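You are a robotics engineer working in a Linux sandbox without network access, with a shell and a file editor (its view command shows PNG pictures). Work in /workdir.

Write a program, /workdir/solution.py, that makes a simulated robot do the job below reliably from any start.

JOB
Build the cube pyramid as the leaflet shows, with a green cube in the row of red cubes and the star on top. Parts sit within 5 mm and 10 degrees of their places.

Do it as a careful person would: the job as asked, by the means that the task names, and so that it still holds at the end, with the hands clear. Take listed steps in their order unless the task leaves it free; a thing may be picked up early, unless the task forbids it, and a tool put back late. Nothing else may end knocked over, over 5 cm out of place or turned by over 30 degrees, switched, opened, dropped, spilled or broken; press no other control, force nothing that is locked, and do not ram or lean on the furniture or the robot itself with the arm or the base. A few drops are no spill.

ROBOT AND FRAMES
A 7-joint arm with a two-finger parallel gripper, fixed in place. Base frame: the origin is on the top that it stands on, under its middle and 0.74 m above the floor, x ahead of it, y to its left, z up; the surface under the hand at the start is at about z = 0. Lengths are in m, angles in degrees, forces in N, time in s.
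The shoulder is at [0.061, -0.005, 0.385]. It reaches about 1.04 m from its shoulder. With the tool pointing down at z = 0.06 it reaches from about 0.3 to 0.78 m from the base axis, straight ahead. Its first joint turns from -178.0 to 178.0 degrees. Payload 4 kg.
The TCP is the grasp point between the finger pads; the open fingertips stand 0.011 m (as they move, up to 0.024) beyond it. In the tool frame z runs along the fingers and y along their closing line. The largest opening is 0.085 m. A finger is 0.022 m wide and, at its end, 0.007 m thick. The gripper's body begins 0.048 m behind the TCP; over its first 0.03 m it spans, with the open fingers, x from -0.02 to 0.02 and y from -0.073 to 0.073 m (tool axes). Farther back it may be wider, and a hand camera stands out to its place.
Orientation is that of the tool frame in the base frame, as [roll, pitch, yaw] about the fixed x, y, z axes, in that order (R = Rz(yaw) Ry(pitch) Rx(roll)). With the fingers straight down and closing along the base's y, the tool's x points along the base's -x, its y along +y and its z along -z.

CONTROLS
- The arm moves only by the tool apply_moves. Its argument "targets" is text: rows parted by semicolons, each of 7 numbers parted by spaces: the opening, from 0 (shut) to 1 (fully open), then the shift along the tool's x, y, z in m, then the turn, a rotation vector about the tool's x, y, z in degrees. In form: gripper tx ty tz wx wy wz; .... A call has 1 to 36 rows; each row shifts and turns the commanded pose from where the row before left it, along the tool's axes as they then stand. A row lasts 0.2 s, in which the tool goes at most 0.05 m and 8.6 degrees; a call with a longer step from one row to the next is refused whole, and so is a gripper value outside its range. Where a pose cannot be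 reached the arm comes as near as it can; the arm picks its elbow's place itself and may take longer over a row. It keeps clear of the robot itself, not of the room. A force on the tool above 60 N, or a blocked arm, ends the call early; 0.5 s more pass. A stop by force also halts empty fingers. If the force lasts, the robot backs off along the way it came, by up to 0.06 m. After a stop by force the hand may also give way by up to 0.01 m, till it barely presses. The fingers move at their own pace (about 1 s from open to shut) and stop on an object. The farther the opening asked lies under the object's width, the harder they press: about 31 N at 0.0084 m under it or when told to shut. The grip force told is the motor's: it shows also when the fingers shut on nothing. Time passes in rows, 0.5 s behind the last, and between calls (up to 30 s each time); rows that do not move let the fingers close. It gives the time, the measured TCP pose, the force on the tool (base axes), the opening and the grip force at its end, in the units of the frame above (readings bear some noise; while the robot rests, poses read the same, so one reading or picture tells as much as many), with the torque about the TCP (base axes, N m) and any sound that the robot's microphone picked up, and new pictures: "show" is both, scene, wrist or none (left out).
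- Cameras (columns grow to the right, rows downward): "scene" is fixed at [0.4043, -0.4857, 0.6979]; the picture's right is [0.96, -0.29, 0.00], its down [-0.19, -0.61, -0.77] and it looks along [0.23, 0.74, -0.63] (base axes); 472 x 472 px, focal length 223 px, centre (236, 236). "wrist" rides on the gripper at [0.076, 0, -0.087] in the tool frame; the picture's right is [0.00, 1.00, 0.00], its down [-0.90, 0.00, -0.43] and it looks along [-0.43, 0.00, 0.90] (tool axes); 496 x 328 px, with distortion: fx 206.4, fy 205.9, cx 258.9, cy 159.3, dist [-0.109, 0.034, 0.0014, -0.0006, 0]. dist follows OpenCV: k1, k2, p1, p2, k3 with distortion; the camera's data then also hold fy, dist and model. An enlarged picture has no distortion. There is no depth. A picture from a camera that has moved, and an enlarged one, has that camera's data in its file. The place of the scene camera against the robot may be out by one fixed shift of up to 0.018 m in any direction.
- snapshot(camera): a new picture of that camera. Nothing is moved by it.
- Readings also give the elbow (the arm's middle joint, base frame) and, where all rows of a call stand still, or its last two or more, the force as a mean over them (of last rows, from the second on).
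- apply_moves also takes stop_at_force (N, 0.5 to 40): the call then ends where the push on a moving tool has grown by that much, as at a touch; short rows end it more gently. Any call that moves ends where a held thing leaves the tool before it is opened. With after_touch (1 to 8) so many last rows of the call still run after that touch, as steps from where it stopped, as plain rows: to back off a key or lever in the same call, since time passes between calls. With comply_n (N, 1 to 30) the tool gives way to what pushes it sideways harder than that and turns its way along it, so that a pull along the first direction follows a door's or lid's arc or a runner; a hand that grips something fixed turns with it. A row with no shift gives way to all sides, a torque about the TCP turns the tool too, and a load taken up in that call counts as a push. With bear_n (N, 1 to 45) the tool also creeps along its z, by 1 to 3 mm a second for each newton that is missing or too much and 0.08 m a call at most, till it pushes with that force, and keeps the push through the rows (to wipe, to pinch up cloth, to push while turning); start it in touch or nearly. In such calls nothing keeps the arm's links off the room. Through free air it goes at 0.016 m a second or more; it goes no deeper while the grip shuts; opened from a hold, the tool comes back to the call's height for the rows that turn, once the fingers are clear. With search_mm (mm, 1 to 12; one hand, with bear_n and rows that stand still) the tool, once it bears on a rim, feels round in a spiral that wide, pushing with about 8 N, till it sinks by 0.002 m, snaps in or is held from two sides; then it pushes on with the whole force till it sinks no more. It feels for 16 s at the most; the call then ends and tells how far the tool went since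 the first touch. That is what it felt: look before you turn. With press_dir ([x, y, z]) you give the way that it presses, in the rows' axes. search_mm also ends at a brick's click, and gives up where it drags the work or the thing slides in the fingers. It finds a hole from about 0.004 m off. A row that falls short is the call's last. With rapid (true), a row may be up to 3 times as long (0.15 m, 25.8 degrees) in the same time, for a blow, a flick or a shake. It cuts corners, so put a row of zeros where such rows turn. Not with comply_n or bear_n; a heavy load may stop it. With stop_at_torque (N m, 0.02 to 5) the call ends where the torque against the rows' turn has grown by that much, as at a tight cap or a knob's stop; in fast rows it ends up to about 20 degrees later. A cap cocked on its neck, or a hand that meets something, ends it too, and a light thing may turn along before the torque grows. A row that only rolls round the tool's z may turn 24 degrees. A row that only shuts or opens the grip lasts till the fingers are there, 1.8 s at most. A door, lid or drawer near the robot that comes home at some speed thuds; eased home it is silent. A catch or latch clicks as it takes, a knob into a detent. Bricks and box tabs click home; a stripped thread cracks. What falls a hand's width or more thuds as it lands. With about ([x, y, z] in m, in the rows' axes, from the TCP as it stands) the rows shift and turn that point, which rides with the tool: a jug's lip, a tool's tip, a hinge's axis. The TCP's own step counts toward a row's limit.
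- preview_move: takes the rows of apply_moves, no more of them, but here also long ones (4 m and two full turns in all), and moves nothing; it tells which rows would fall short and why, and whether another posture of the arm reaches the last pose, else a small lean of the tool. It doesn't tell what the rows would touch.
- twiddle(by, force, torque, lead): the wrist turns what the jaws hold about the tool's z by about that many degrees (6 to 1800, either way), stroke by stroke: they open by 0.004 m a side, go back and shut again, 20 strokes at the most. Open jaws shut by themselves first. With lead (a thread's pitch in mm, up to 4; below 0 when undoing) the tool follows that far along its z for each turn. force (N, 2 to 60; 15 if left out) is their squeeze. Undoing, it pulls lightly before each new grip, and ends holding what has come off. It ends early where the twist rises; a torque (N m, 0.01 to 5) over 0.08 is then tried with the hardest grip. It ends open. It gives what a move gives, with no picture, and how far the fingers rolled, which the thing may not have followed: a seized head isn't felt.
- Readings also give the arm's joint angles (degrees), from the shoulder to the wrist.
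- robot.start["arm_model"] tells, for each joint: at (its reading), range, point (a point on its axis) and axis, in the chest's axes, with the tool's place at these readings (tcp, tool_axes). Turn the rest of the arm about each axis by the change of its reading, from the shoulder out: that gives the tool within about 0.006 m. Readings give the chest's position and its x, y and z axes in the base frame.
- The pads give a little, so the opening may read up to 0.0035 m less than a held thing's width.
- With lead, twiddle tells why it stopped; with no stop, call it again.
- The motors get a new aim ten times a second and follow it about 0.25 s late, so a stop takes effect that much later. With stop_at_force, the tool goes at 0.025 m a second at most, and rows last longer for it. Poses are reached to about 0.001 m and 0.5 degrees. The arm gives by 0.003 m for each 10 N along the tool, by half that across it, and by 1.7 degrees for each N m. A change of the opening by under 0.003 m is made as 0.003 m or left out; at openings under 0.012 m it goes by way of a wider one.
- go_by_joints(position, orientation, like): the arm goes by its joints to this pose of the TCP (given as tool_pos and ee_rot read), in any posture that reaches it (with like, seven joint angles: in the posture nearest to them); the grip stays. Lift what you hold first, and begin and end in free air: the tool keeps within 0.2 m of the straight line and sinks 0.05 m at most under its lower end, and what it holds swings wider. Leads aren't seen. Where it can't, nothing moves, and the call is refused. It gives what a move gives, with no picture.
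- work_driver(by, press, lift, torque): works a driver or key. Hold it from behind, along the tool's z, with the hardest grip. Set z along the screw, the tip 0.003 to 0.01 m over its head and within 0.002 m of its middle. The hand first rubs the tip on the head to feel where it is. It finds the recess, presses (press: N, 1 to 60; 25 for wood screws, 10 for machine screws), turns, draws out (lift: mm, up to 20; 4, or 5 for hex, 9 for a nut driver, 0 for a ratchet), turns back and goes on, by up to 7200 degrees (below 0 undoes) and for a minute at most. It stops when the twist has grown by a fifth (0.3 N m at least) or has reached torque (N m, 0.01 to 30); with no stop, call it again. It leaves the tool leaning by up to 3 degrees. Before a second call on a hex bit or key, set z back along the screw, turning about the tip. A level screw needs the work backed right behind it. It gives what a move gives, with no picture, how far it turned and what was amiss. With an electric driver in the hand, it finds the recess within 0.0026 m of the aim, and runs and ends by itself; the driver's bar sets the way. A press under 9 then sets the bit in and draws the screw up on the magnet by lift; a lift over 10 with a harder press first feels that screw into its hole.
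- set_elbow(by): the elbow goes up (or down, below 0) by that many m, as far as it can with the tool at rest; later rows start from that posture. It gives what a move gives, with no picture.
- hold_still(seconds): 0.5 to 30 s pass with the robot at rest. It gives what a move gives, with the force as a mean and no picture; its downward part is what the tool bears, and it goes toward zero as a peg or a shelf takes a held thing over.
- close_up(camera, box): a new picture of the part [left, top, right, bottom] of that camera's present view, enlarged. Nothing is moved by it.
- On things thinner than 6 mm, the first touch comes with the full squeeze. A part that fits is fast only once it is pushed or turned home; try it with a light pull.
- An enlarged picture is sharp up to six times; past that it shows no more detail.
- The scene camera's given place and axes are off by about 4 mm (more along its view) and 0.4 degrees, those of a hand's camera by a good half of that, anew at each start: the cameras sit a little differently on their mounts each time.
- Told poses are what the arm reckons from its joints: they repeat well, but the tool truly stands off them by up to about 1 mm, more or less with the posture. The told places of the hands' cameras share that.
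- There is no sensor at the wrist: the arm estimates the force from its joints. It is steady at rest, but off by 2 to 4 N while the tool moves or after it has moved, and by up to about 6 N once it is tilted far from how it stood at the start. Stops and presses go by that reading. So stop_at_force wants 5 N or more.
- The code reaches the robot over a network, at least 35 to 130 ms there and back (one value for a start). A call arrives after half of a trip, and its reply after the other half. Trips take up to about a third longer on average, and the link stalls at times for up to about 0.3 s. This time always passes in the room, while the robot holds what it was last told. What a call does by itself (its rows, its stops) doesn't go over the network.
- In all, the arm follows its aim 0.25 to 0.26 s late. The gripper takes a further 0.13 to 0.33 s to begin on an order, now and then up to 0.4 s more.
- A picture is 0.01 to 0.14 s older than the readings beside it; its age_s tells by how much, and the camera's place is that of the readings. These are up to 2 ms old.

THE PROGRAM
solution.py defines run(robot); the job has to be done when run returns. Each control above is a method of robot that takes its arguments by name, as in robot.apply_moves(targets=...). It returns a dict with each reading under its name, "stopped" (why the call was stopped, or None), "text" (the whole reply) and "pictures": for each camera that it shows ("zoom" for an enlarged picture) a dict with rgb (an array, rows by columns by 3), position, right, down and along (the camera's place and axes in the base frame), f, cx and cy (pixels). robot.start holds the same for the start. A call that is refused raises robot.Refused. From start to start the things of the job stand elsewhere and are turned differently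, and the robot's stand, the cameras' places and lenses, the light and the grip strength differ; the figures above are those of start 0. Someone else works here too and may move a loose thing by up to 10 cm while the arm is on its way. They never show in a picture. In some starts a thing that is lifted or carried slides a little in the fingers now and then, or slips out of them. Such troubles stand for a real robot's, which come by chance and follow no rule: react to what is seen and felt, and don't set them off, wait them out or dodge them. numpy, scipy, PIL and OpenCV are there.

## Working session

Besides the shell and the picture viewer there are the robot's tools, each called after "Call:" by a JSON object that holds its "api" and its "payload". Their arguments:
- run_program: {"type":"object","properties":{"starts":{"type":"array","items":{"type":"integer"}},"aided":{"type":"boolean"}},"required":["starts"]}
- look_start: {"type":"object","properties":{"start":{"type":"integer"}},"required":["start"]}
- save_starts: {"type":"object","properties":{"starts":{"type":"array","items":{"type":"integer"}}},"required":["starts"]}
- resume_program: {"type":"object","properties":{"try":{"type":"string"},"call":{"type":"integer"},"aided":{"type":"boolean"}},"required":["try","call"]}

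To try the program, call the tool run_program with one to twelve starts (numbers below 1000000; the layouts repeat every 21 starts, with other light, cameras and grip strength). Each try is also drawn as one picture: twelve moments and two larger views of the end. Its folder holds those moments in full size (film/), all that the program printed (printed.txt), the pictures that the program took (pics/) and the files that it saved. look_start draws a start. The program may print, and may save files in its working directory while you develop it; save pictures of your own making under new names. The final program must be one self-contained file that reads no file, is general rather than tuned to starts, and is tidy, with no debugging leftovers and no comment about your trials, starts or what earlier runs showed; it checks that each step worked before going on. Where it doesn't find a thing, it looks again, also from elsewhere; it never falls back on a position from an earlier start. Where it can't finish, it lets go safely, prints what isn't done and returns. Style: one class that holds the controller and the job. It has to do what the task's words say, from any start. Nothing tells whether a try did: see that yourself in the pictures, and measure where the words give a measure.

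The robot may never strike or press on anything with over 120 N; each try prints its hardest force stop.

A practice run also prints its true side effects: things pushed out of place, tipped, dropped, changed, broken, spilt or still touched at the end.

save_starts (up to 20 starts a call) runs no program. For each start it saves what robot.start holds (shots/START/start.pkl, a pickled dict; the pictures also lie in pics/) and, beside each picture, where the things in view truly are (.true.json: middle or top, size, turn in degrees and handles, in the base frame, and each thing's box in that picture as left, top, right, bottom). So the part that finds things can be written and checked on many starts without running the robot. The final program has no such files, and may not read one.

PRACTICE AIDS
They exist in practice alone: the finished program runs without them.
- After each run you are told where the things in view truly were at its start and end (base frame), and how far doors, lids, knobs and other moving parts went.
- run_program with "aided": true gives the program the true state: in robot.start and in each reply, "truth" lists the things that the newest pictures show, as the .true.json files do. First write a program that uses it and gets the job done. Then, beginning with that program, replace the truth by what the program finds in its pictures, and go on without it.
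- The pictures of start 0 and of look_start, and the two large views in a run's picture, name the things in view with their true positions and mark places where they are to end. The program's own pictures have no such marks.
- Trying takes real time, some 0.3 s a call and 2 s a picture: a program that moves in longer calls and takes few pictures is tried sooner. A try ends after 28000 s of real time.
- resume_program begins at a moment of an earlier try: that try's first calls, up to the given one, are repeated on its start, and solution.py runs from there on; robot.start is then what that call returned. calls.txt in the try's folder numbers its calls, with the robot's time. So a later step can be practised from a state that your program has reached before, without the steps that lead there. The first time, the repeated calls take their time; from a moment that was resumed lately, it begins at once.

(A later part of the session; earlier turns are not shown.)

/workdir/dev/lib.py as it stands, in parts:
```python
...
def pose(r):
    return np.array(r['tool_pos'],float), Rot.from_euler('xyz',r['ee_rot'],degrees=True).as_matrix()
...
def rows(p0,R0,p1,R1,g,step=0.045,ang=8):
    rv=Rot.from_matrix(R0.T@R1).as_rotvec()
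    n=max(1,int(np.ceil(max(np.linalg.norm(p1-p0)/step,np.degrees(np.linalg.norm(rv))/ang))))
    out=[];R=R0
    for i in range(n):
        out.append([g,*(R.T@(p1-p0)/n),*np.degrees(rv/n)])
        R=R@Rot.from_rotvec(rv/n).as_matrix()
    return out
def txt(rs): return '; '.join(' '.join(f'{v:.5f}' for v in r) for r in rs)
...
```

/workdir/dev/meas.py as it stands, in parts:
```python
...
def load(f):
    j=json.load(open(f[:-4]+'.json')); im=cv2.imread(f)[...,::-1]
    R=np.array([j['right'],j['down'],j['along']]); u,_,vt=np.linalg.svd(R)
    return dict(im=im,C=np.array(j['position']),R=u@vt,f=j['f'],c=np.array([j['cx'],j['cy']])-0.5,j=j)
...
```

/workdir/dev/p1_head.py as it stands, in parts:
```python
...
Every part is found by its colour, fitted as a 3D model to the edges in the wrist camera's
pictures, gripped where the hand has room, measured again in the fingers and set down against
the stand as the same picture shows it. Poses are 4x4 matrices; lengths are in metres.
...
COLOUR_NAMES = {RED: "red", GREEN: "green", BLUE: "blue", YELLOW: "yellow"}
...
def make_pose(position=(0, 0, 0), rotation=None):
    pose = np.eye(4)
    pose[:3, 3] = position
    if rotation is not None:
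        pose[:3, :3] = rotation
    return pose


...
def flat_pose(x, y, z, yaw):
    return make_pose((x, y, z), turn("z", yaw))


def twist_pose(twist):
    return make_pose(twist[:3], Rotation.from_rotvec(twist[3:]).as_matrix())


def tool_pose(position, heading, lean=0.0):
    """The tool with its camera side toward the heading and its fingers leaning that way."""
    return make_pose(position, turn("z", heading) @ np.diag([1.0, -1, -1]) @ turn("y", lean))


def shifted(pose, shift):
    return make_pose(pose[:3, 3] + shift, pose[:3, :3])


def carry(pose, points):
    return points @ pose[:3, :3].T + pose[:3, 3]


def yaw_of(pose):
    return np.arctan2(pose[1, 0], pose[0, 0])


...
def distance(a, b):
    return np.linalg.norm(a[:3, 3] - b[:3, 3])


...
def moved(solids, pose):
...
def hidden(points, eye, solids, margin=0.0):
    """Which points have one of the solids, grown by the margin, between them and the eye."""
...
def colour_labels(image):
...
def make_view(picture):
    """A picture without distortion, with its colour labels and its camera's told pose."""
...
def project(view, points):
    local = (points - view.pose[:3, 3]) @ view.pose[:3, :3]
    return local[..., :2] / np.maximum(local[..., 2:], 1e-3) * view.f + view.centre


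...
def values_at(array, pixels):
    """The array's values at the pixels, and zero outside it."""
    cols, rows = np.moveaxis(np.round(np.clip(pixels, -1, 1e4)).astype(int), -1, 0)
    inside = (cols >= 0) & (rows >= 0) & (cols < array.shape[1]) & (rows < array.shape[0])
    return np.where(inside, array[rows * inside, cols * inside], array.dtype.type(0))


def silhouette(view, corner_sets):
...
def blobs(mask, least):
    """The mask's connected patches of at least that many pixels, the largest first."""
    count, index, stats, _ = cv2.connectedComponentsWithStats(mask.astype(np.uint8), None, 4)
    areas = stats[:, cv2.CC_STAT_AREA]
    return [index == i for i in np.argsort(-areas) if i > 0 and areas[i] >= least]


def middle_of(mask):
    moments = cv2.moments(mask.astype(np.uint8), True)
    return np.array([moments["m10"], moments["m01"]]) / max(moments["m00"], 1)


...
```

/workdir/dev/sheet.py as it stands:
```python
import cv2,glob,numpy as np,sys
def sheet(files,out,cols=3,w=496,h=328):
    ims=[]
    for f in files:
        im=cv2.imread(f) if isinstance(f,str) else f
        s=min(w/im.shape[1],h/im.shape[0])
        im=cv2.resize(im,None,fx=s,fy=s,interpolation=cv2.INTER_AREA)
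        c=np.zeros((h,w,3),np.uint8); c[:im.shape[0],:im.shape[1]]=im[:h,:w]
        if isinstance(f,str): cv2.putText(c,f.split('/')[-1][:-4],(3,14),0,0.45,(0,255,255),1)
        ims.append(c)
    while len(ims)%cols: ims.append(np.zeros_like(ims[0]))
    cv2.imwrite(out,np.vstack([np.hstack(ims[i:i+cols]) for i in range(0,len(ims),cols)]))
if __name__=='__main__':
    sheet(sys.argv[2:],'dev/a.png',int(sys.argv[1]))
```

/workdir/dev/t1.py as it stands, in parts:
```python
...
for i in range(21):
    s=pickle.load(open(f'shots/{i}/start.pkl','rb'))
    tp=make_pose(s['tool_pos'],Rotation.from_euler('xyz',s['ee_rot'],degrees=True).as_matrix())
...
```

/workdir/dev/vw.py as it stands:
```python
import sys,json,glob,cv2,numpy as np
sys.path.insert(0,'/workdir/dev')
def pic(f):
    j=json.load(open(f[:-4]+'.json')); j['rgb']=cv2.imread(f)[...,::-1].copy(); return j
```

View /workdir/dev/a.png

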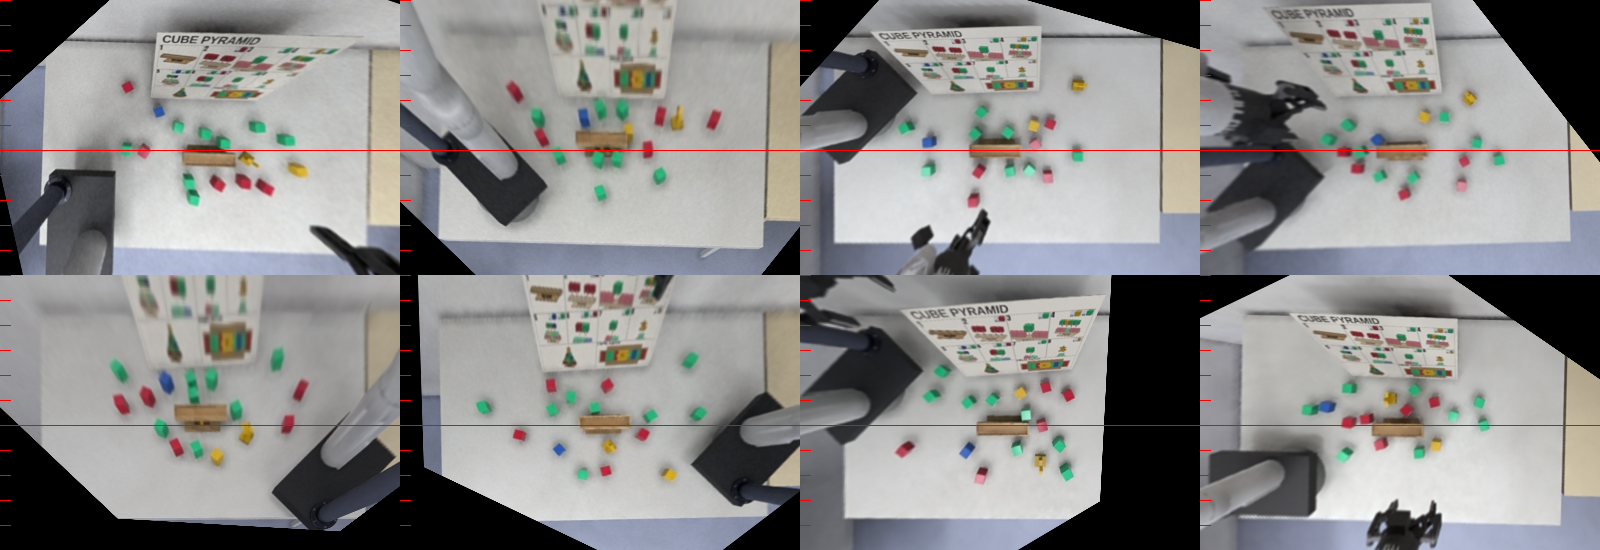

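```bash
cd /workdir/dev; cat > t4.py <<'E'
from vw import *
from p1_head import *
from sheet import sheet
import pickle
V=[make_view(pic(f)) for f in sorted(glob.glob(f'runs/007_start*/pics/*wrist.png'))+glob.glob('runs/005*/pics/*wrist.png')]
Sc=[make_view(pickle.load(open(f'shots/{i}/start.pkl','rb'))['pictures']['scene']) for i in range(40)]
def vote(P,V):
    n=np.zeros(P.shape[:-1]); d=n.copy()
    for v in V:
        px=project(v,P); k=values_at(v.valid,px)
        d+=k*(values_at(v.image.mean(2),px)<0.5); n+=k
    return d/np.maximum(n,1)
ims=[]
a,b=np.meshgrid(np.arange(-.3,.3,.002),np.arange(.3,-.3,-.002))
for z,VV in ((0.02,V),(0.05,V),(0.07,V),(0.09,V),(0.11,V),(0.07,Sc),(0.09,Sc),(0.2,Sc),(0.4,Sc),(0.6,Sc)):
    im=cv2.cvtColor((vote(np.stack([a,b,0*a+z],-1),VV)**2*255).astype(np.uint8),cv2.COLOR_GRAY2BGR)
    for k in range(0,300,25):
        cv2.line(im,(k,145),(k,155),(0,0,255)); cv2.line(im,(145,k),(155,k),(0,0,255))
    cv2.putText(im,str(z),(5,20),0,.6,(0,255,255)); ims.append(im)
sheet(ims,'a.png',5,300,300)
E
python3 t4.py
```

```text
(no output)
```

View /workdir/dev/a.png

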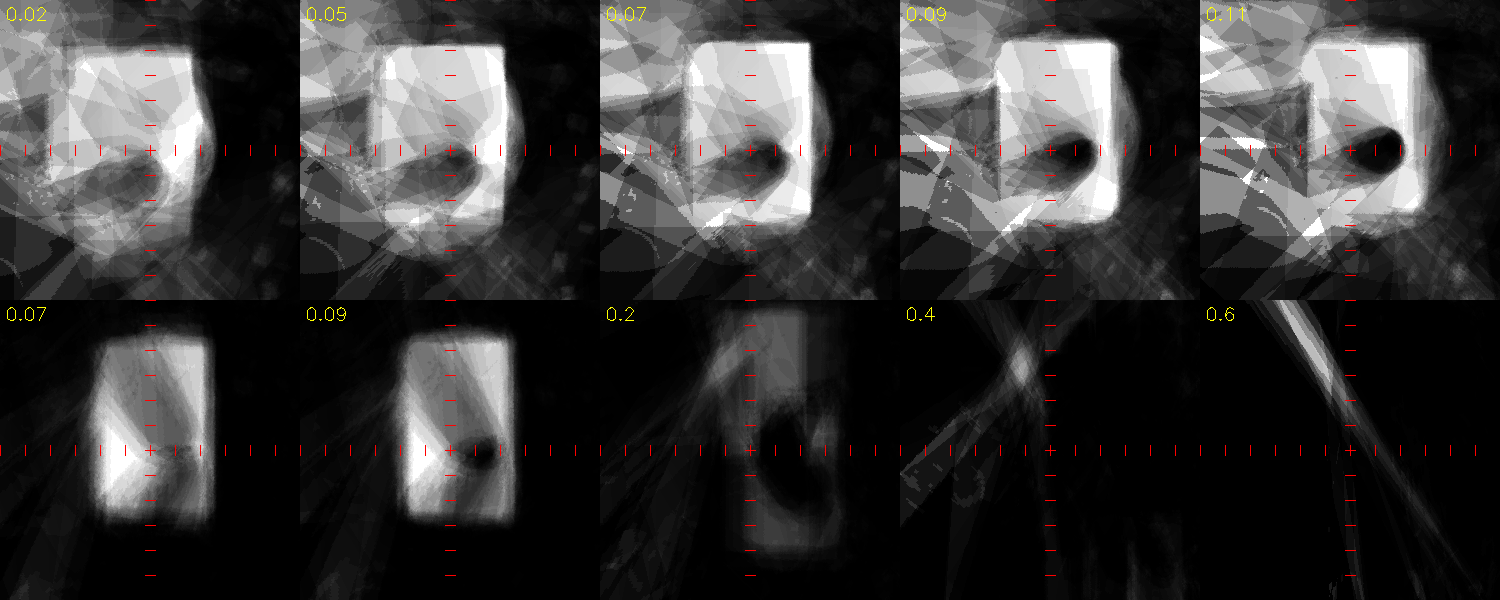

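```bash
cd /workdir; cat dev/p1_head.py > solution.py; cat dev/lib.py >> solution.py; cat >> solution.py <<'E'
def P(r): return make_pose(*pose(r))
def run(robot):
    log=open('log.txt','w')
    def pr(*a): print(*a,file=log,flush=True)
    st={'aim':P(robot.start),'r':robot.start,'g':1}
    def rep(n,T):
        r=st['r']; M=P(r)
        pr(n,((M[:3,3]-T[:3,3])*1e3).round(1),np.degrees(Rotation.from_matrix(M[:3,:3]@T[:3,:3].T).as_rotvec()).round(2),r['joint angles'],r['time'],r['contact_force'],r['gripper_width'],r['stopped'])
    def R_(T,step=.045): return rows(st['aim'][:3,3],st['aim'][:3,:3],T[:3,3],T[:3,:3],st['g'],step)
    def go(T,g=None,step=.045,**k):
        if g is not None: st['g']=g
        st['r']=robot.apply_moves(targets=txt(R_(T,step)),**k); st['aim']=T; rep('go',T)
    def gj(T,like):
        try:
            st['r']=robot.go_by_joints(position=T[:3,3].tolist(),orientation=Rotation.from_matrix(T[:3,:3]).as_euler('xyz',degrees=True).tolist(),like=like); st['aim']=T; rep('gj',T)
        except robot.Refused as e: pr('refused',e)
    def pv(T):
        rv=Rotation.from_matrix(st['aim'][:3,:3].T@T[:3,:3]).as_rotvec()
        r=robot.preview_move(targets=txt([[1,*(st['aim'][:3,:3].T@(T[:3,3]-st['aim'][:3,3])),*np.degrees(rv)]])); pr('pv',T[:3,3],{k:v for k,v in r.items() if k not in('text','pictures')})
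    gj(tool_pose((.42,.1,.3),0.2),[13,20,0,100,0,60,0])
    for p in ((.42,.1,.3),(.5,-.1,.2),(.55,0,.15),(.55,0,.1),(.55,0,.08),(.55,0,.079),(.55,0.0005,.079),(.55,0.001,.079),(.55,0.0015,.079),(.55,0.002,.079),(.5505,0.002,.079),(.551,0.002,.079),(.5515,0.002,.079),(.33,.1,.15)): go(tool_pose(p,0.2))
    a=np.radians(152-90)
    for lean in (-.2,-.35,-.5,-.65): pv(tool_pose((.154,.159,.03),a,lean))
    for lean in (-.2,-.35,-.5,-.65): pv(tool_pose((.162,.068,.03),np.radians(-18),lean))
    for x in (.15,.14,.13,.12): pv(tool_pose((x,.068,.03),np.radians(20),-.55))
    for r in (.2,.25,.3,.35):
      for z in (.2,.3,.4): pv(tool_pose((.06+r*.17,r,z),1.4,0))
    for r in (.96,.97,.98): pv(tool_pose((.06+r,0,.025),0,1.2))
    for r in (.72,.73,.74): pv(tool_pose((.06+r,0,.033),0,0))
    # star
    go(tool_pose((.776,.138,.11),np.radians(21)),g=.5)
    go(tool_pose((.776,.138,.05),np.radians(21)),show='wrist')
    go(tool_pose((.776,.138,.05),np.radians(21)),g=0)
    go(tool_pose((.776,.138,.1),np.radians(21)))
    robot.close_up(camera='wrist',box=[160,130,360,262])
    go(tool_pose((.5,-.1,.25),np.radians(0)))
    go(tool_pose((.5,-.25,.3),np.radians(-90),1.2))
    go(tool_pose((.5,-.25,.4),np.radians(-90),1.9))
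    v=make_view(robot.start['pictures']['scene']); px=project(v,st['aim'][:3,3]).astype(int).tolist()
    robot.close_up(camera='scene',box=[px[0]-35,px[1]-35,px[0]+35,px[1]+35])
    go(tool_pose((.5,-.1,.25),np.radians(0)))
    go(tool_pose((.593,-.088,.11),np.radians(15)))
    go(tool_pose((.593,-.088,.06),np.radians(15)),step=.004,stop_at_force=10)
    pr(st['r']['tool_pos'])
    px=project(v,np.array([.593,-.088,.05])).astype(int).tolist()
    robot.close_up(camera='scene',box=[px[0]-35,px[1]-35,px[0]+35,px[1]+35])
    st['aim']=P(st['r']); go(st['aim'],g=.5); go(shifted(st['aim'],[0,0,.06]))
E
```

```text
(no output)
```

Call:
{"api": "run_program", "payload": {"starts": [0]}}

```text
start 0: the program ran to its end; ended at 55 s after 60 calls; force stops 0; side effects: none; picture: runs/008_start0/film.png
truly, at the start (base frame, m): cube middle [0.431, 0.265, 0.018], turned 153.0 degrees; cube middle [0.388, 0.171, 0.018], turned -90.0 degrees; cube middle [0.767, -0.028, 0.018], turned -53.0 degrees; cube middle [0.466, 0.188, 0.018], turned 99.0 degrees; cube middle [0.593, -0.088, 0.018], turned -75.0 degrees; cube middle [0.426, -0.076, 0.018], turned -164.0 degrees; cube middle [0.56, 0.249, 0.018], turned 165.0 degrees; cube middle [0.578, 0.132, 0.018], turned -49.0 degrees; cube middle [0.8, 0.041, 0.018], turned 131.0 degrees; cube middle [0.667, 0.162, 0.018], turned -3.0 degrees; cube middle [0.282, 0.165, 0.018], turned 38.0 degrees; cube middle [0.154, 0.159, 0.018], turned 152.0 degrees; cube middle [0.577, 0.017, 0.018], turned -164.0 degrees; cube middle [0.415, 0.036, 0.018], turned 55.0 degrees; cube middle [0.243, 0.235, 0.018], turned 5.0 degrees; star topper middle [0.776, 0.138, 0.032], turned -159.0 degrees
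truly, at the end (base frame, m): cube middle [0.431, 0.265, 0.018], turned 153.0 degrees; cube middle [0.388, 0.171, 0.018], turned -90.0 degrees; cube middle [0.767, -0.028, 0.018], turned -53.0 degrees; cube middle [0.466, 0.188, 0.018], turned 99.0 degrees; cube middle [0.592, -0.088, 0.018], turned -75.0 degrees; cube middle [0.426, -0.076, 0.018], turned -164.0 degrees; cube middle [0.56, 0.249, 0.018], turned 165.0 degrees; cube middle [0.578, 0.132, 0.018], turned -49.0 degrees; cube middle [0.8, 0.041, 0.018], turned 131.0 degrees; cube middle [0.667, 0.162, 0.018], turned -3.0 degrees; cube middle [0.282, 0.165, 0.018], turned 38.0 degrees; cube middle [0.154, 0.159, 0.018], turned 152.0 degrees; cube middle [0.577, 0.017, 0.018], turned -164.0 degrees; cube middle [0.415, 0.036, 0.018], turned 55.0 degrees; cube middle [0.243, 0.235, 0.018], turned 5.0 degrees; star topper middle [0.592, -0.087, 0.06], turned -165.0 degrees
```

```bash
cd /workdir; R=$(ls -d runs/*_start0 | tail -1); cut -c1-260 $R/log.txt; python3 dev/sheet.py 3 $R/pics/*zoom.png
```

```text
gj [0.2 0.1 0.4] [-0.04  0.2  -0.06] [15.5, 16.1, 0.2, 108.7, -0.1, 55.4, -3.8] 7.8 [1.0, 2.3, 1.2] 0.0853 None
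go [0.2 0.  0.2] [-0.04  0.2   0.04] [15.4, 16.1, 0.2, 108.7, -0.1, 55.4, -3.8] 8.6 [0.9, 2.3, 1.1] 0.0853 None
go [ 0.4 -0.1 -0.2] [-0.04  0.2  -0.06] [-10.8, 33.6, 3.1, 102.3, -2.3, 44.3, 26.4] 10.6 [-0.6, 2.7, 1.3] 0.0853 None
go [ 0.9  0.6 -0.8] [-0.26  0.25 -0.06] [2.2, 42.5, 3.4, 96.2, -3.0, 41.7, 13.9] 11.8 [-1.3, 2.5, 1.0] 0.0853 None
go [ 0.2  0.3 -0.3] [-0.04  0.2  -0.06] [1.7, 47.8, 2.8, 97.5, -3.4, 35.0, 14.4] 12.8 [-0.7, 2.7, 2.1] 0.0853 None
go [ 0.4  0.2 -0.8] [-0.04  0.2  -0.06] [1.6, 50.1, 2.6, 97.5, -3.5, 32.6, 14.5] 13.7 [-0.6, 1.5, 1.8] 0.0853 None
go [ 0.3 -0.  -0.5] [-0.14  0.18 -0.06] [1.6, 50.2, 2.6, 97.6, -3.5, 32.4, 14.5] 14.5 [-0.3, 2.2, 2.5] 0.0853 None
go [ 0.7  0.8 -0.4] [-0.12  0.08 -0.06] [1.7, 50.2, 2.6, 97.6, -3.5, 32.4, 14.4] 15.3 [-0.6, 1.4, 2.2] 0.0853 None
go [ 0.6  0.1 -0.6] [-0.14  0.18 -0.06] [1.7, 50.2, 2.6, 97.6, -3.5, 32.4, 14.4] 16.2 [-0.5, 1.2, 2.3] 0.0853 None
go [ 1.   0.7 -0.4] [-0.12  0.08 -0.06] [1.8, 50.2, 2.6, 97.5, -3.5, 32.5, 14.3] 17.0 [-0.6, 0.8, 1.9] 0.0853 None
go [ 0.9  0.1 -0.5] [-0.14  0.18 -0.06] [1.8, 50.2, 2.6, 97.5, -3.5, 32.5, 14.3] 17.8 [-0.5, 0.7, 1.9] 0.0853 None
go [ 0.4  0.1 -0.5] [-0.14  0.18 -0.06] [1.8, 50.2, 2.6, 97.5, -3.5, 32.5, 14.3] 18.6 [-0.6, 0.7, 1.8] 0.0853 None
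go [-0.1  0.1 -0.5] [-0.14  0.18 -0.06] [1.8, 50.2, 2.6, 97.5, -3.5, 32.5, 14.3] 19.5 [-0.7, 0.7, 1.9] 0.0853 None
go [ 0.4  0.8 -0.8] [-0.14  0.18 -0.06] [1.9, 50.3, 2.6, 97.2, -3.6, 32.7, 14.2] 20.3 [-0.6, 0.9, 1.1] 0.0853 None
go [ 0.5  0.1 -0.1] [-0.18 -0.14 -0.06] [23.8, 27.1, 4.6, 135.2, -6.3, 17.8, -2.3] 22.1 [0.3, 3.0, 1.5] 0.0853 None
pv [0.154 0.159 0.03 ] {'stopped': None, 'would fall short': "row 1 (row 1: the arm would meet the robot's body; short by 0.039 m and 9.0 degrees; no clear posture reaches the last pose from here)"}
pv [0.154 0.159 0.03 ] {'stopped': None, 'would fall short': "row 1 (row 1: the arm would meet the robot's body; short by 0.037 m and 9.0 degrees; no clear posture reaches the last pose from here)"}
pv [0.154 0.159 0.03 ] {'stopped': None, 'would fall short': "row 1 (row 1: the arm would meet the robot's body; short by 0.033 m and 9.0 degrees; no clear posture reaches the last pose from here; it does with the tool turned by [12.0, 23.0, -14.0] degrees abo
pv [0.154 0.159 0.03 ] {'stopped': None, 'would fall short': "row 1 (row 1: the arm would meet the robot's body; short by 0.03 m and 8.0 degrees; no clear posture reaches the last pose from here; it does with the tool turned by [11.0, 21.0, -18.0] degrees abou
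pv [0.162 0.068 0.03 ] {'stopped': None, 'would fall short': 'row 1 (row 1: joint 4 at its end (1 is at the shoulder); short by 0.123 m and 19.0 degrees; no clear posture reaches the last pose from here; it does with the tool turned by [-7.0, 13.0, 2.0] degree
pv [0.162 0.068 0.03 ] {'stopped': None, 'would fall short': 'row 1 (row 1: joint 4 at its end (1 is at the shoulder); short by 0.062 m and 10.0 degrees; no clear posture reaches the last pose from here; it does with the tool turned by [-13.0, 4.0, 5.0] degree
pv [0.162 0.068 0.03 ] {'stopped': None, 'every row is in reach': ''}
pv [0.162 0.068 0.03 ] {'stopped': None, 'every row is in reach': ''}
pv [0.15  0.068 0.03 ] {'stopped': None, 'every row is in reach': ''}
pv [0.14  0.068 0.03 ] {'stopped': None, 'every row is in reach': ''}
pv [0.13  0.068 0.03 ] {'stopped': None, 'would fall short': "row 1 (row 1: the arm would meet the robot's body; short by 0.012 m and 2.0 degrees; no clear posture reaches the last pose from here; it does with the tool turned by [12.0, 4.0, -8.0] degrees about
pv [0.12  0.068 0.03 ] {'stopped': None, 'would fall short': "row 1 (row 1: the arm would meet the robot's body; short by 0.024 m and 3.0 degrees; no clear posture reaches the last pose from here; it does with the tool turned by [-24.0, 14.0, 11.0] degrees abo
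pv [0.094 0.2   0.2  ] {'stopped': None, 'would fall short': 'row 1 (row 1: joint 4 at its end (1 is at the shoulder); short by 0.109 m and 29.0 degrees; another posture of the arm reaches the last pose)'}
pv [0.094 0.2   0.3  ] {'stopped': None, 'every row is in reach': ''}
pv [0.094 0.2   0.4  ] {'stopped': None, 'every row is in reach': ''}
pv [0.1025 0.25   0.2   ] {'stopped': None, 'every row is in reach': ''}
pv [0.1025 0.25   0.3   ] {'stopped': None, 'every row is in reach': ''}
pv [0.1025 0.25   0.4   ] {'stopped': None, 'every row is in reach': ''}
pv [0.111 0.3   0.2  ] {'stopped': None, 'every row is in reach': ''}
pv [0.111 0.3   0.3  ] {'stopped': None, 'every row is in reach': ''}
pv [0.111 0.3   0.4  ] {'stopped': None, 'every row is in reach': ''}
pv [0.1195 0.35   0.2   ] {'stopped': None, 'every row is in reach': ''}
pv [0.1195 0.35   0.3   ] {'stopped': None, 'every row is in reach': ''}
pv [0.1195 0.35   0.4   ] {'stopped': None, 'every row is in reach': ''}
pv [1.02  0.    0.025] {'stopped': None, 'every row is in reach': ''}
pv [1.03  0.    0.025] {'stopped': None, 'every row is in reach': ''}
pv [1.04  0.    0.025] {'stopped': None, 'every row is in reach': ''}
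pv [0.78  0.    0.033] {'stopped': None, 'every row is in reach': ''}
pv [0.79  0.    0.033] {'stopped': None, 'every row is in reach': ''}
pv [0.8   0.    0.033] {'stopped': None, 'would fall short': 'row 1 (row 1: joint 4 at its end (1 is at the shoulder); short by 0.006 m and 0.0 degrees; no clear posture reaches the last pose from here; it does with the tool turned by [0.0, -15.0, 0.0] degrees
go [ 0.3  0.2 -0.2] [-0.01  0.32 -0.  ] [11.1, 82.5, 3.1, 11.2, -3.1, 86.6, 10.5] 29.2 [-1.6, 5.7, 1.1] 0.0429 None
go [ 0.9  0.5 -0.9] [0.09 0.04 0.  ] [11.1, 86.5, 3.0, 12.8, -3.1, 80.7, 10.6] 30.3 [0.0, 1.6, 0.6] 0.0429 None
go [ 0.6  0.5 -0.5] [-0. -0.  0.] [11.1, 86.4, 3.0, 13.0, -3.1, 80.6, 10.6] 31.7 [-0.1, 1.1, 0.1] 0.0119 None
go [ 1.   0.1 -0.4] [-0. -0.  0.] [11.1, 82.5, 2.9, 13.0, -3.0, 84.5, 10.6] 33.0 [-0.6, 2.0, 1.7] 0.0119 None
go [ 0.9  0.6 -0.3] [-0.1  0.1 -0.2] [-7.6, 29.0, 7.5, 99.1, -4.4, 52.2, 16.8] 36.7 [0.6, 1.4, -0.7] 0.0119 None
go [0.4 0.3 0. ] [ 0.05 -0.11  0.28] [47.8, 71.8, 78.0, 109.4, 0.3, 30.5, -87.4] 40.9 [1.2, 2.0, 2.5] 0.0119 None
go [ 0.7  0.4 -0.4] [-0.04  0.16  0.07] [50.4, 106.7, 94.1, 107.7, 5.7, 34.8, -101.9] 42.8 [0.3, 2.6, -0.6] 0.0119 None
go [ 0.7  0.3 -0.8] [-0.   0.1  0. ] [-12.7, 29.1, 0.4, 98.9, -0.2, 52.1, 13.1] 48.0 [-0.8, 1.4, 0.7] 0.0119 None
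go [ 0.5  0.9 -1.8] [-0.03  0.1   0.1 ] [-11.1, 51.3, -2.9, 86.0, 3.3, 42.9, 22.0] 49.4 [-0.8, 0.2, 1.1] 0.0119 None
go [ 0.   0.7 25. ] [-0.34  0.12  0.  ] [-10.7, 53.6, -2.4, 86.4, 3.6, 40.1, 21.5] 51.9 [-0.7, 2.8, 0.8] 0.0119 stopped in row 9: the force on the tool changed by as much as was asked; the commanded pose now lies on the row's line, as far along as the tool got
[0.593, -0.0873, 0.085]
go [0.4 0.3 1. ] [ 0.46 -0.19 -0.  ] [-11.2, 53.5, -2.9, 86.5, 3.3, 40.1, 21.9] 54.2 [-0.6, 3.7, 0.6] 0.0423 None
go [-0.5 -0.3  0.5] [ 0.46 -0.19 -0.  ] [-11.5, 47.5, -3.3, 85.6, 3.1, 46.9, 22.1] 55.2 [-0.9, 1.3, -0.3] 0.0423 None
```

View /workdir/dev/a.png

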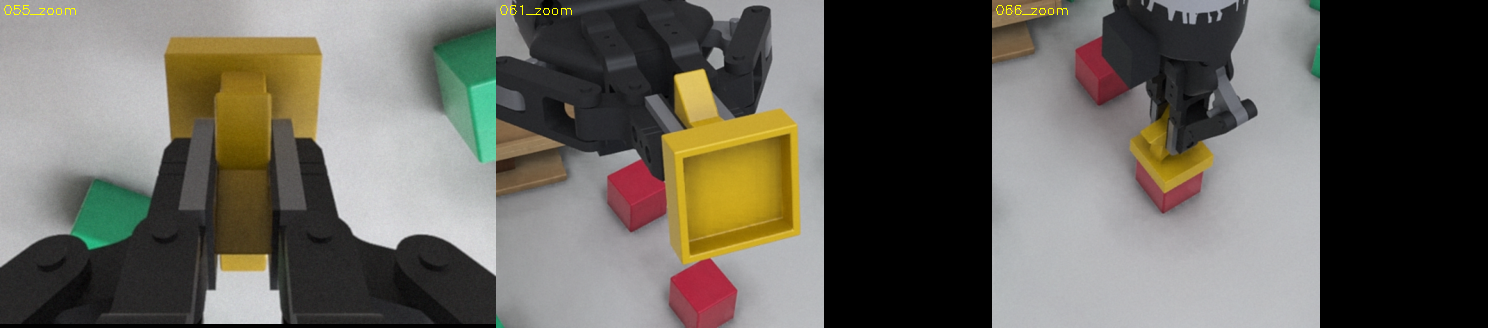

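```bash
cd /workdir/dev; python3 - <<'E'
from p1_head import *
T=np.load('leafT.npy'); H,W=T.shape[:2]
L=colour_labels(T)
for k in (1,2,3,4,5):
    for b in blobs(L==k,150):
        d=cv2.distanceTransform(b.astype(np.uint8),cv2.DIST_L2,3)
        m=middle_of(d>0.7*d.max())
        if b[int(m[1]),int(m[0])]: print(k,round(((m[0]+.5)/W-.5)*.42,3),round((1-(m[1]+.5)/H)*.297,3),int(b.sum()),d.max().round(1),end=' | ')
E
cat > p2_vision.py <<'E'


def visible_edges(view, shape, pose, blockers):
    """Which edge points of the shape the view shows, each apart from its neighbours."""
    eye = view.pose[:3, 3]
    points = carry(pose, shape.points)
    pixels = project(view, points)
    seen = np.ones(len(points), bool)
    for step in ((4, 4), (-4, 4), (4, -4), (-4, -4)):
        seen &= values_at(view.valid, pixels + step)
    index = np.flatnonzero(seen)
    index = index[~hidden(points[index], eye, moved(shape.solids, pose), -0.0007)]
    index = index[~hidden(points[index], eye, blockers + view.hand, 0.0015)]
    along = project(view, points[index] + shape.tangents[index] @ pose[:3, :3].T * 1e-3) - pixels[index]
    length = np.linalg.norm(along, axis=1, keepdims=True) + 1e-9
    along /= length
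    apart = pixels[index][None] - pixels[index][:, None]
    lengthwise = np.abs((apart * along[:, None]).sum(2))
    crosswise = np.abs(apart[..., 0] * along[:, None, 1] - apart[..., 1] * along[:, None, 0])
    depth = np.linalg.norm(points[index] - eye, axis=1)
    crowded = ((crosswise < 3) & (lengthwise < 3 * length + 1) & (np.abs(along @ along.T) > 0.9)
               & (depth[:, None] - depth[None] > 0.008)).any(1)
    return index[~crowded & (length[:, 0] > 0.3e-3 * view.f / depth)]


def find_edges(view, points, tangents, reach):
    """The picture's edges within reach pixels across the model's: places, normals, strengths."""
    pixels = project(view, points)
    along = project(view, points + tangents * 1e-3) - pixels
    along /= np.linalg.norm(along, axis=1, keepdims=True) + 1e-9
    normals = np.c_[-along[:, 1], along[:, 0]]
    steps = np.arange(-np.ceil(2 * reach) - 2, np.ceil(2 * reach) + 3) / 2
    grid = (pixels[:, None, None] + steps[:, None, None] * normals[:, None, None]
            + np.array([-1.5, 0, 1.5])[:, None] * along[:, None, None])
    profile = np.stack([map_coordinates(channel, [grid[..., 1], grid[..., 0]], order=1, mode="nearest")
                        for channel in np.moveaxis(view.image, 2, 0)], -1).mean(2)
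    slope = np.linalg.norm(profile[:, 2:] - profile[:, :-2], axis=2)
    before, at, after = slope[:, :-2], slope[:, 1:-1], slope[:, 2:]
    peaks = np.where((at >= before) & (at >= after), at, 0)
    best = (peaks / (1 + (steps[2:-2] / reach) ** 2)).argmax(1)
    pick = (np.arange(len(points)), best)
    bend = np.minimum(before[pick] - 2 * at[pick] + after[pick], -1e-6)
    offsets = steps[2:-2][best] + np.clip(0.25 * (before[pick] - after[pick]) / bend, -0.5, 0.5)
    return pixels + offsets[:, None] * normals, normals, peaks[pick]


def fit_edges(view, shape, pose, spread, reach, blockers):
    """Fit the shape to the view's edges, from a pose that is good to reach metres.

    The spread tells how far the pose may give along and about its own axes. The result holds
    the pose, the share of the visible edge that was found, and the edge places themselves.
    """
    scale = view.f / distance(view.pose, pose)
    finest = max(1.5, 0.0006 * scale)
    spread, twist, start = np.array(spread), np.zeros(6), pose
    for window in np.geomspace(max(reach * scale, finest), finest, 4):
        index = visible_edges(view, shape, pose, blockers)
        if len(index) < 8:
            return Record(pose=start, share=0.0, count=0)
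        points = shape.points[index]
        places, normals, strength = find_edges(
            view, carry(pose, points), shape.tangents[index] @ pose[:3, :3].T, window)
        trust = np.clip((strength - 0.015) / 0.04, 0, 1)
        for _ in range(4):
            world = carry(pose, points)
            local = (world - view.pose[:3, 3]) @ view.pose[:3, :3]
            miss = ((project(view, world) - places) * normals).sum(1)
            slope = np.c_[normals, -(normals * local[:, :2]).sum(1) / local[:, 2]] * view.f / local[:, 2:]
            slope = slope @ view.pose[:3, :3].T @ start[:3, :3]
            arms = (world - pose[:3, 3]) @ start[:3, :3]
            jacobian = np.c_[slope, np.cross(arms, slope)] * spread
            weight = trust / (1 + (miss / (0.35 * window)) ** 2)
            twist -= np.linalg.solve(jacobian.T @ (jacobian * weight[:, None]) + np.eye(6),
                                     jacobian.T @ (weight * miss) + twist)
            pose = start @ twist_pose(twist * spread)
    found = (np.abs(miss) < 0.6 * finest) & (trust > 0.3)
    return Record(pose=pose, share=found.mean(), count=int(found.sum()), points=points[found],
                  places=places[found], normals=normals[found])


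def open_area(view, blockers):
    """The pixels that neither the hand nor any of the blockers covers."""
    eye, along = view.pose[:3, 3], view.pose[:3, 2]
    ahead = [solid.corners for solid in blockers + view.hand if ((solid.corners - eye) @ along).max() > 0.02]
    covered = cv2.dilate(silhouette(view, ahead).astype(np.uint8), np.ones((5, 5), np.uint8))
    return view.valid & (covered == 0)


def colour_cover(view, shape, pose, colour, blockers):
    """How much of the shape is in sight, and how much of that has the colour."""
    points = carry(pose, shape.core)
    pixels = project(view, points)
    seen = values_at(view.valid, pixels) & ~hidden(points, view.pose[:3, 3], blockers + view.hand, 0.002)
    return seen.mean(), np.count_nonzero(values_at(view.labels, pixels[seen]) == colour) / max(seen.sum(), 1)


def split_in_two(mask):
    """A mask's halves along its longest axis."""
    rows, cols = np.nonzero(mask)
    offsets = np.c_[cols, rows] - middle_of(mask)
    first = offsets @ np.linalg.eigh(offsets.T @ offsets)[1][:, 1] > 0
    half = np.zeros_like(mask)
    half[rows[first], cols[first]] = True
    return half, mask & ~half


def fit_leaflet(views, stand):
    """The foot of the leaflet that stands beside the stand, and the share of its print seen."""
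    colours, xs, ups = np.array(LEAFLET_PRINT).T
    marks = np.c_[xs, ups * np.sin(LEAFLET_LEAN), ups * np.cos(LEAFLET_LEAN)]
    misses = [{colour: cv2.distanceTransform((view.labels != colour).astype(np.uint8), cv2.DIST_L2, 3)
               for colour in COLOUR_NAMES} for view in views]

    def scores(feet):
        cos, sin = np.cos(feet[:, 2:]), np.sin(feet[:, 2:])
        points = np.stack([feet[:, :1] + cos * marks[:, 0] - sin * marks[:, 1],
                           feet[:, 1:2] + sin * marks[:, 0] + cos * marks[:, 1],
                           0 * cos + marks[:, 2]], -1)
        hits = []
        for view, miss in zip(views, misses):
            pixels = project(view, points)
            hits.append([values_at(view.valid, pixels[:, i])
                         / (1 + (values_at(miss[colour], pixels[:, i]) / 3) ** 2)
                         for i, colour in enumerate(colours)])
        return np.mean(hits, axis=(0, 1)), np.max(hits, axis=0).mean(0)

    feet = np.array([(*carry(stand, np.array([x, side * y, 0]))[:2], yaw_of(stand) + (side < 0) * np.pi + yaw)
                     for side in (1, -1) for x in np.arange(-0.2, 0.201, 0.01)
                     for y in np.arange(0.1, 0.401, 0.01) for yaw in np.arange(-0.3, 0.31, 0.06)])
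    best = feet[scores(feet)[0].argmax()]
    feet = best + np.array(list(itertools.product(np.linspace(-1, 1, 11), repeat=3))) * (0.012, 0.012, 0.06)
    score, seen = scores(feet)
    x, y, yaw = feet[score >= 0.99 * score.max()].mean(0)
    return flat_pose(x, y, 0, yaw), seen[score.argmax()]
E
```

```text
1 0.078 0.201 923 11.5 | 1 0.021 0.207 900 11.5 | 1 -0.03 0.227 644 10.3 | 1 -0.074 0.232 629 10.0 | 1 -0.064 0.139 482 9.0 | 1 0.026 0.044 472 7.6 | 1 0.175 0.044 469 7.6 | 1 0.169 0.207 336 6.7 | 1 0.037 0.102 304 8.6 | 1 0.13 0.212 302 6.7 | 1 0.074 0.045 286 5.5 | 1 -0.012 0.258 198 7.5 | 1 -0.011 0.17 188 6.7 | 1 -0.133 0.113 165 4.6 | 2 0.052 0.044 973 15.3 | 2 -0.097 0.048 670 5.7 | 2 -0.064 0.102 627 8.6 | 2 0.049 0.226 609 11.9 | 2 0.05 0.14 604 10.9 | 2 -0.041 0.138 603 11.3 | 2 0.158 0.044 491 7.6 | 2 0.163 0.233 376 7.6 | 2 0.128 0.045 299 5.5 | 2 -0.142 0.125 292 6.1 | 2 0.151 0.103 290 8.6 | 2 0.061 0.101 288 6.7 | 2 -0.158 0.149 244 6.4 | 2 0.09 0.171 206 7.1 | 2 0.19 0.259 203 6.7 | 2 -0.113 0.169 203 6.7 | 2 -0.039 0.17 200 6.7 | 2 0.089 0.258 199 6.7 | 2 0.13 0.237 150 5.6 | 3 0.142 0.045 439 7.6 | 3 -0.14 0.169 166 6.7 | 4 0.101 0.044 1501 19.0 | 4 0.15 0.136 258 5.1 | 4 0.163 0.258 164 6.0 | 5 -0.136 0.219 1957 13.4 | 5 -0.05 0.194 706 4.2 | 5 -0.099 0.018 459 5.7 | 5 0.042 0.193 228 3.7 | 5 0.151 0.193 206 2.7 | 
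```

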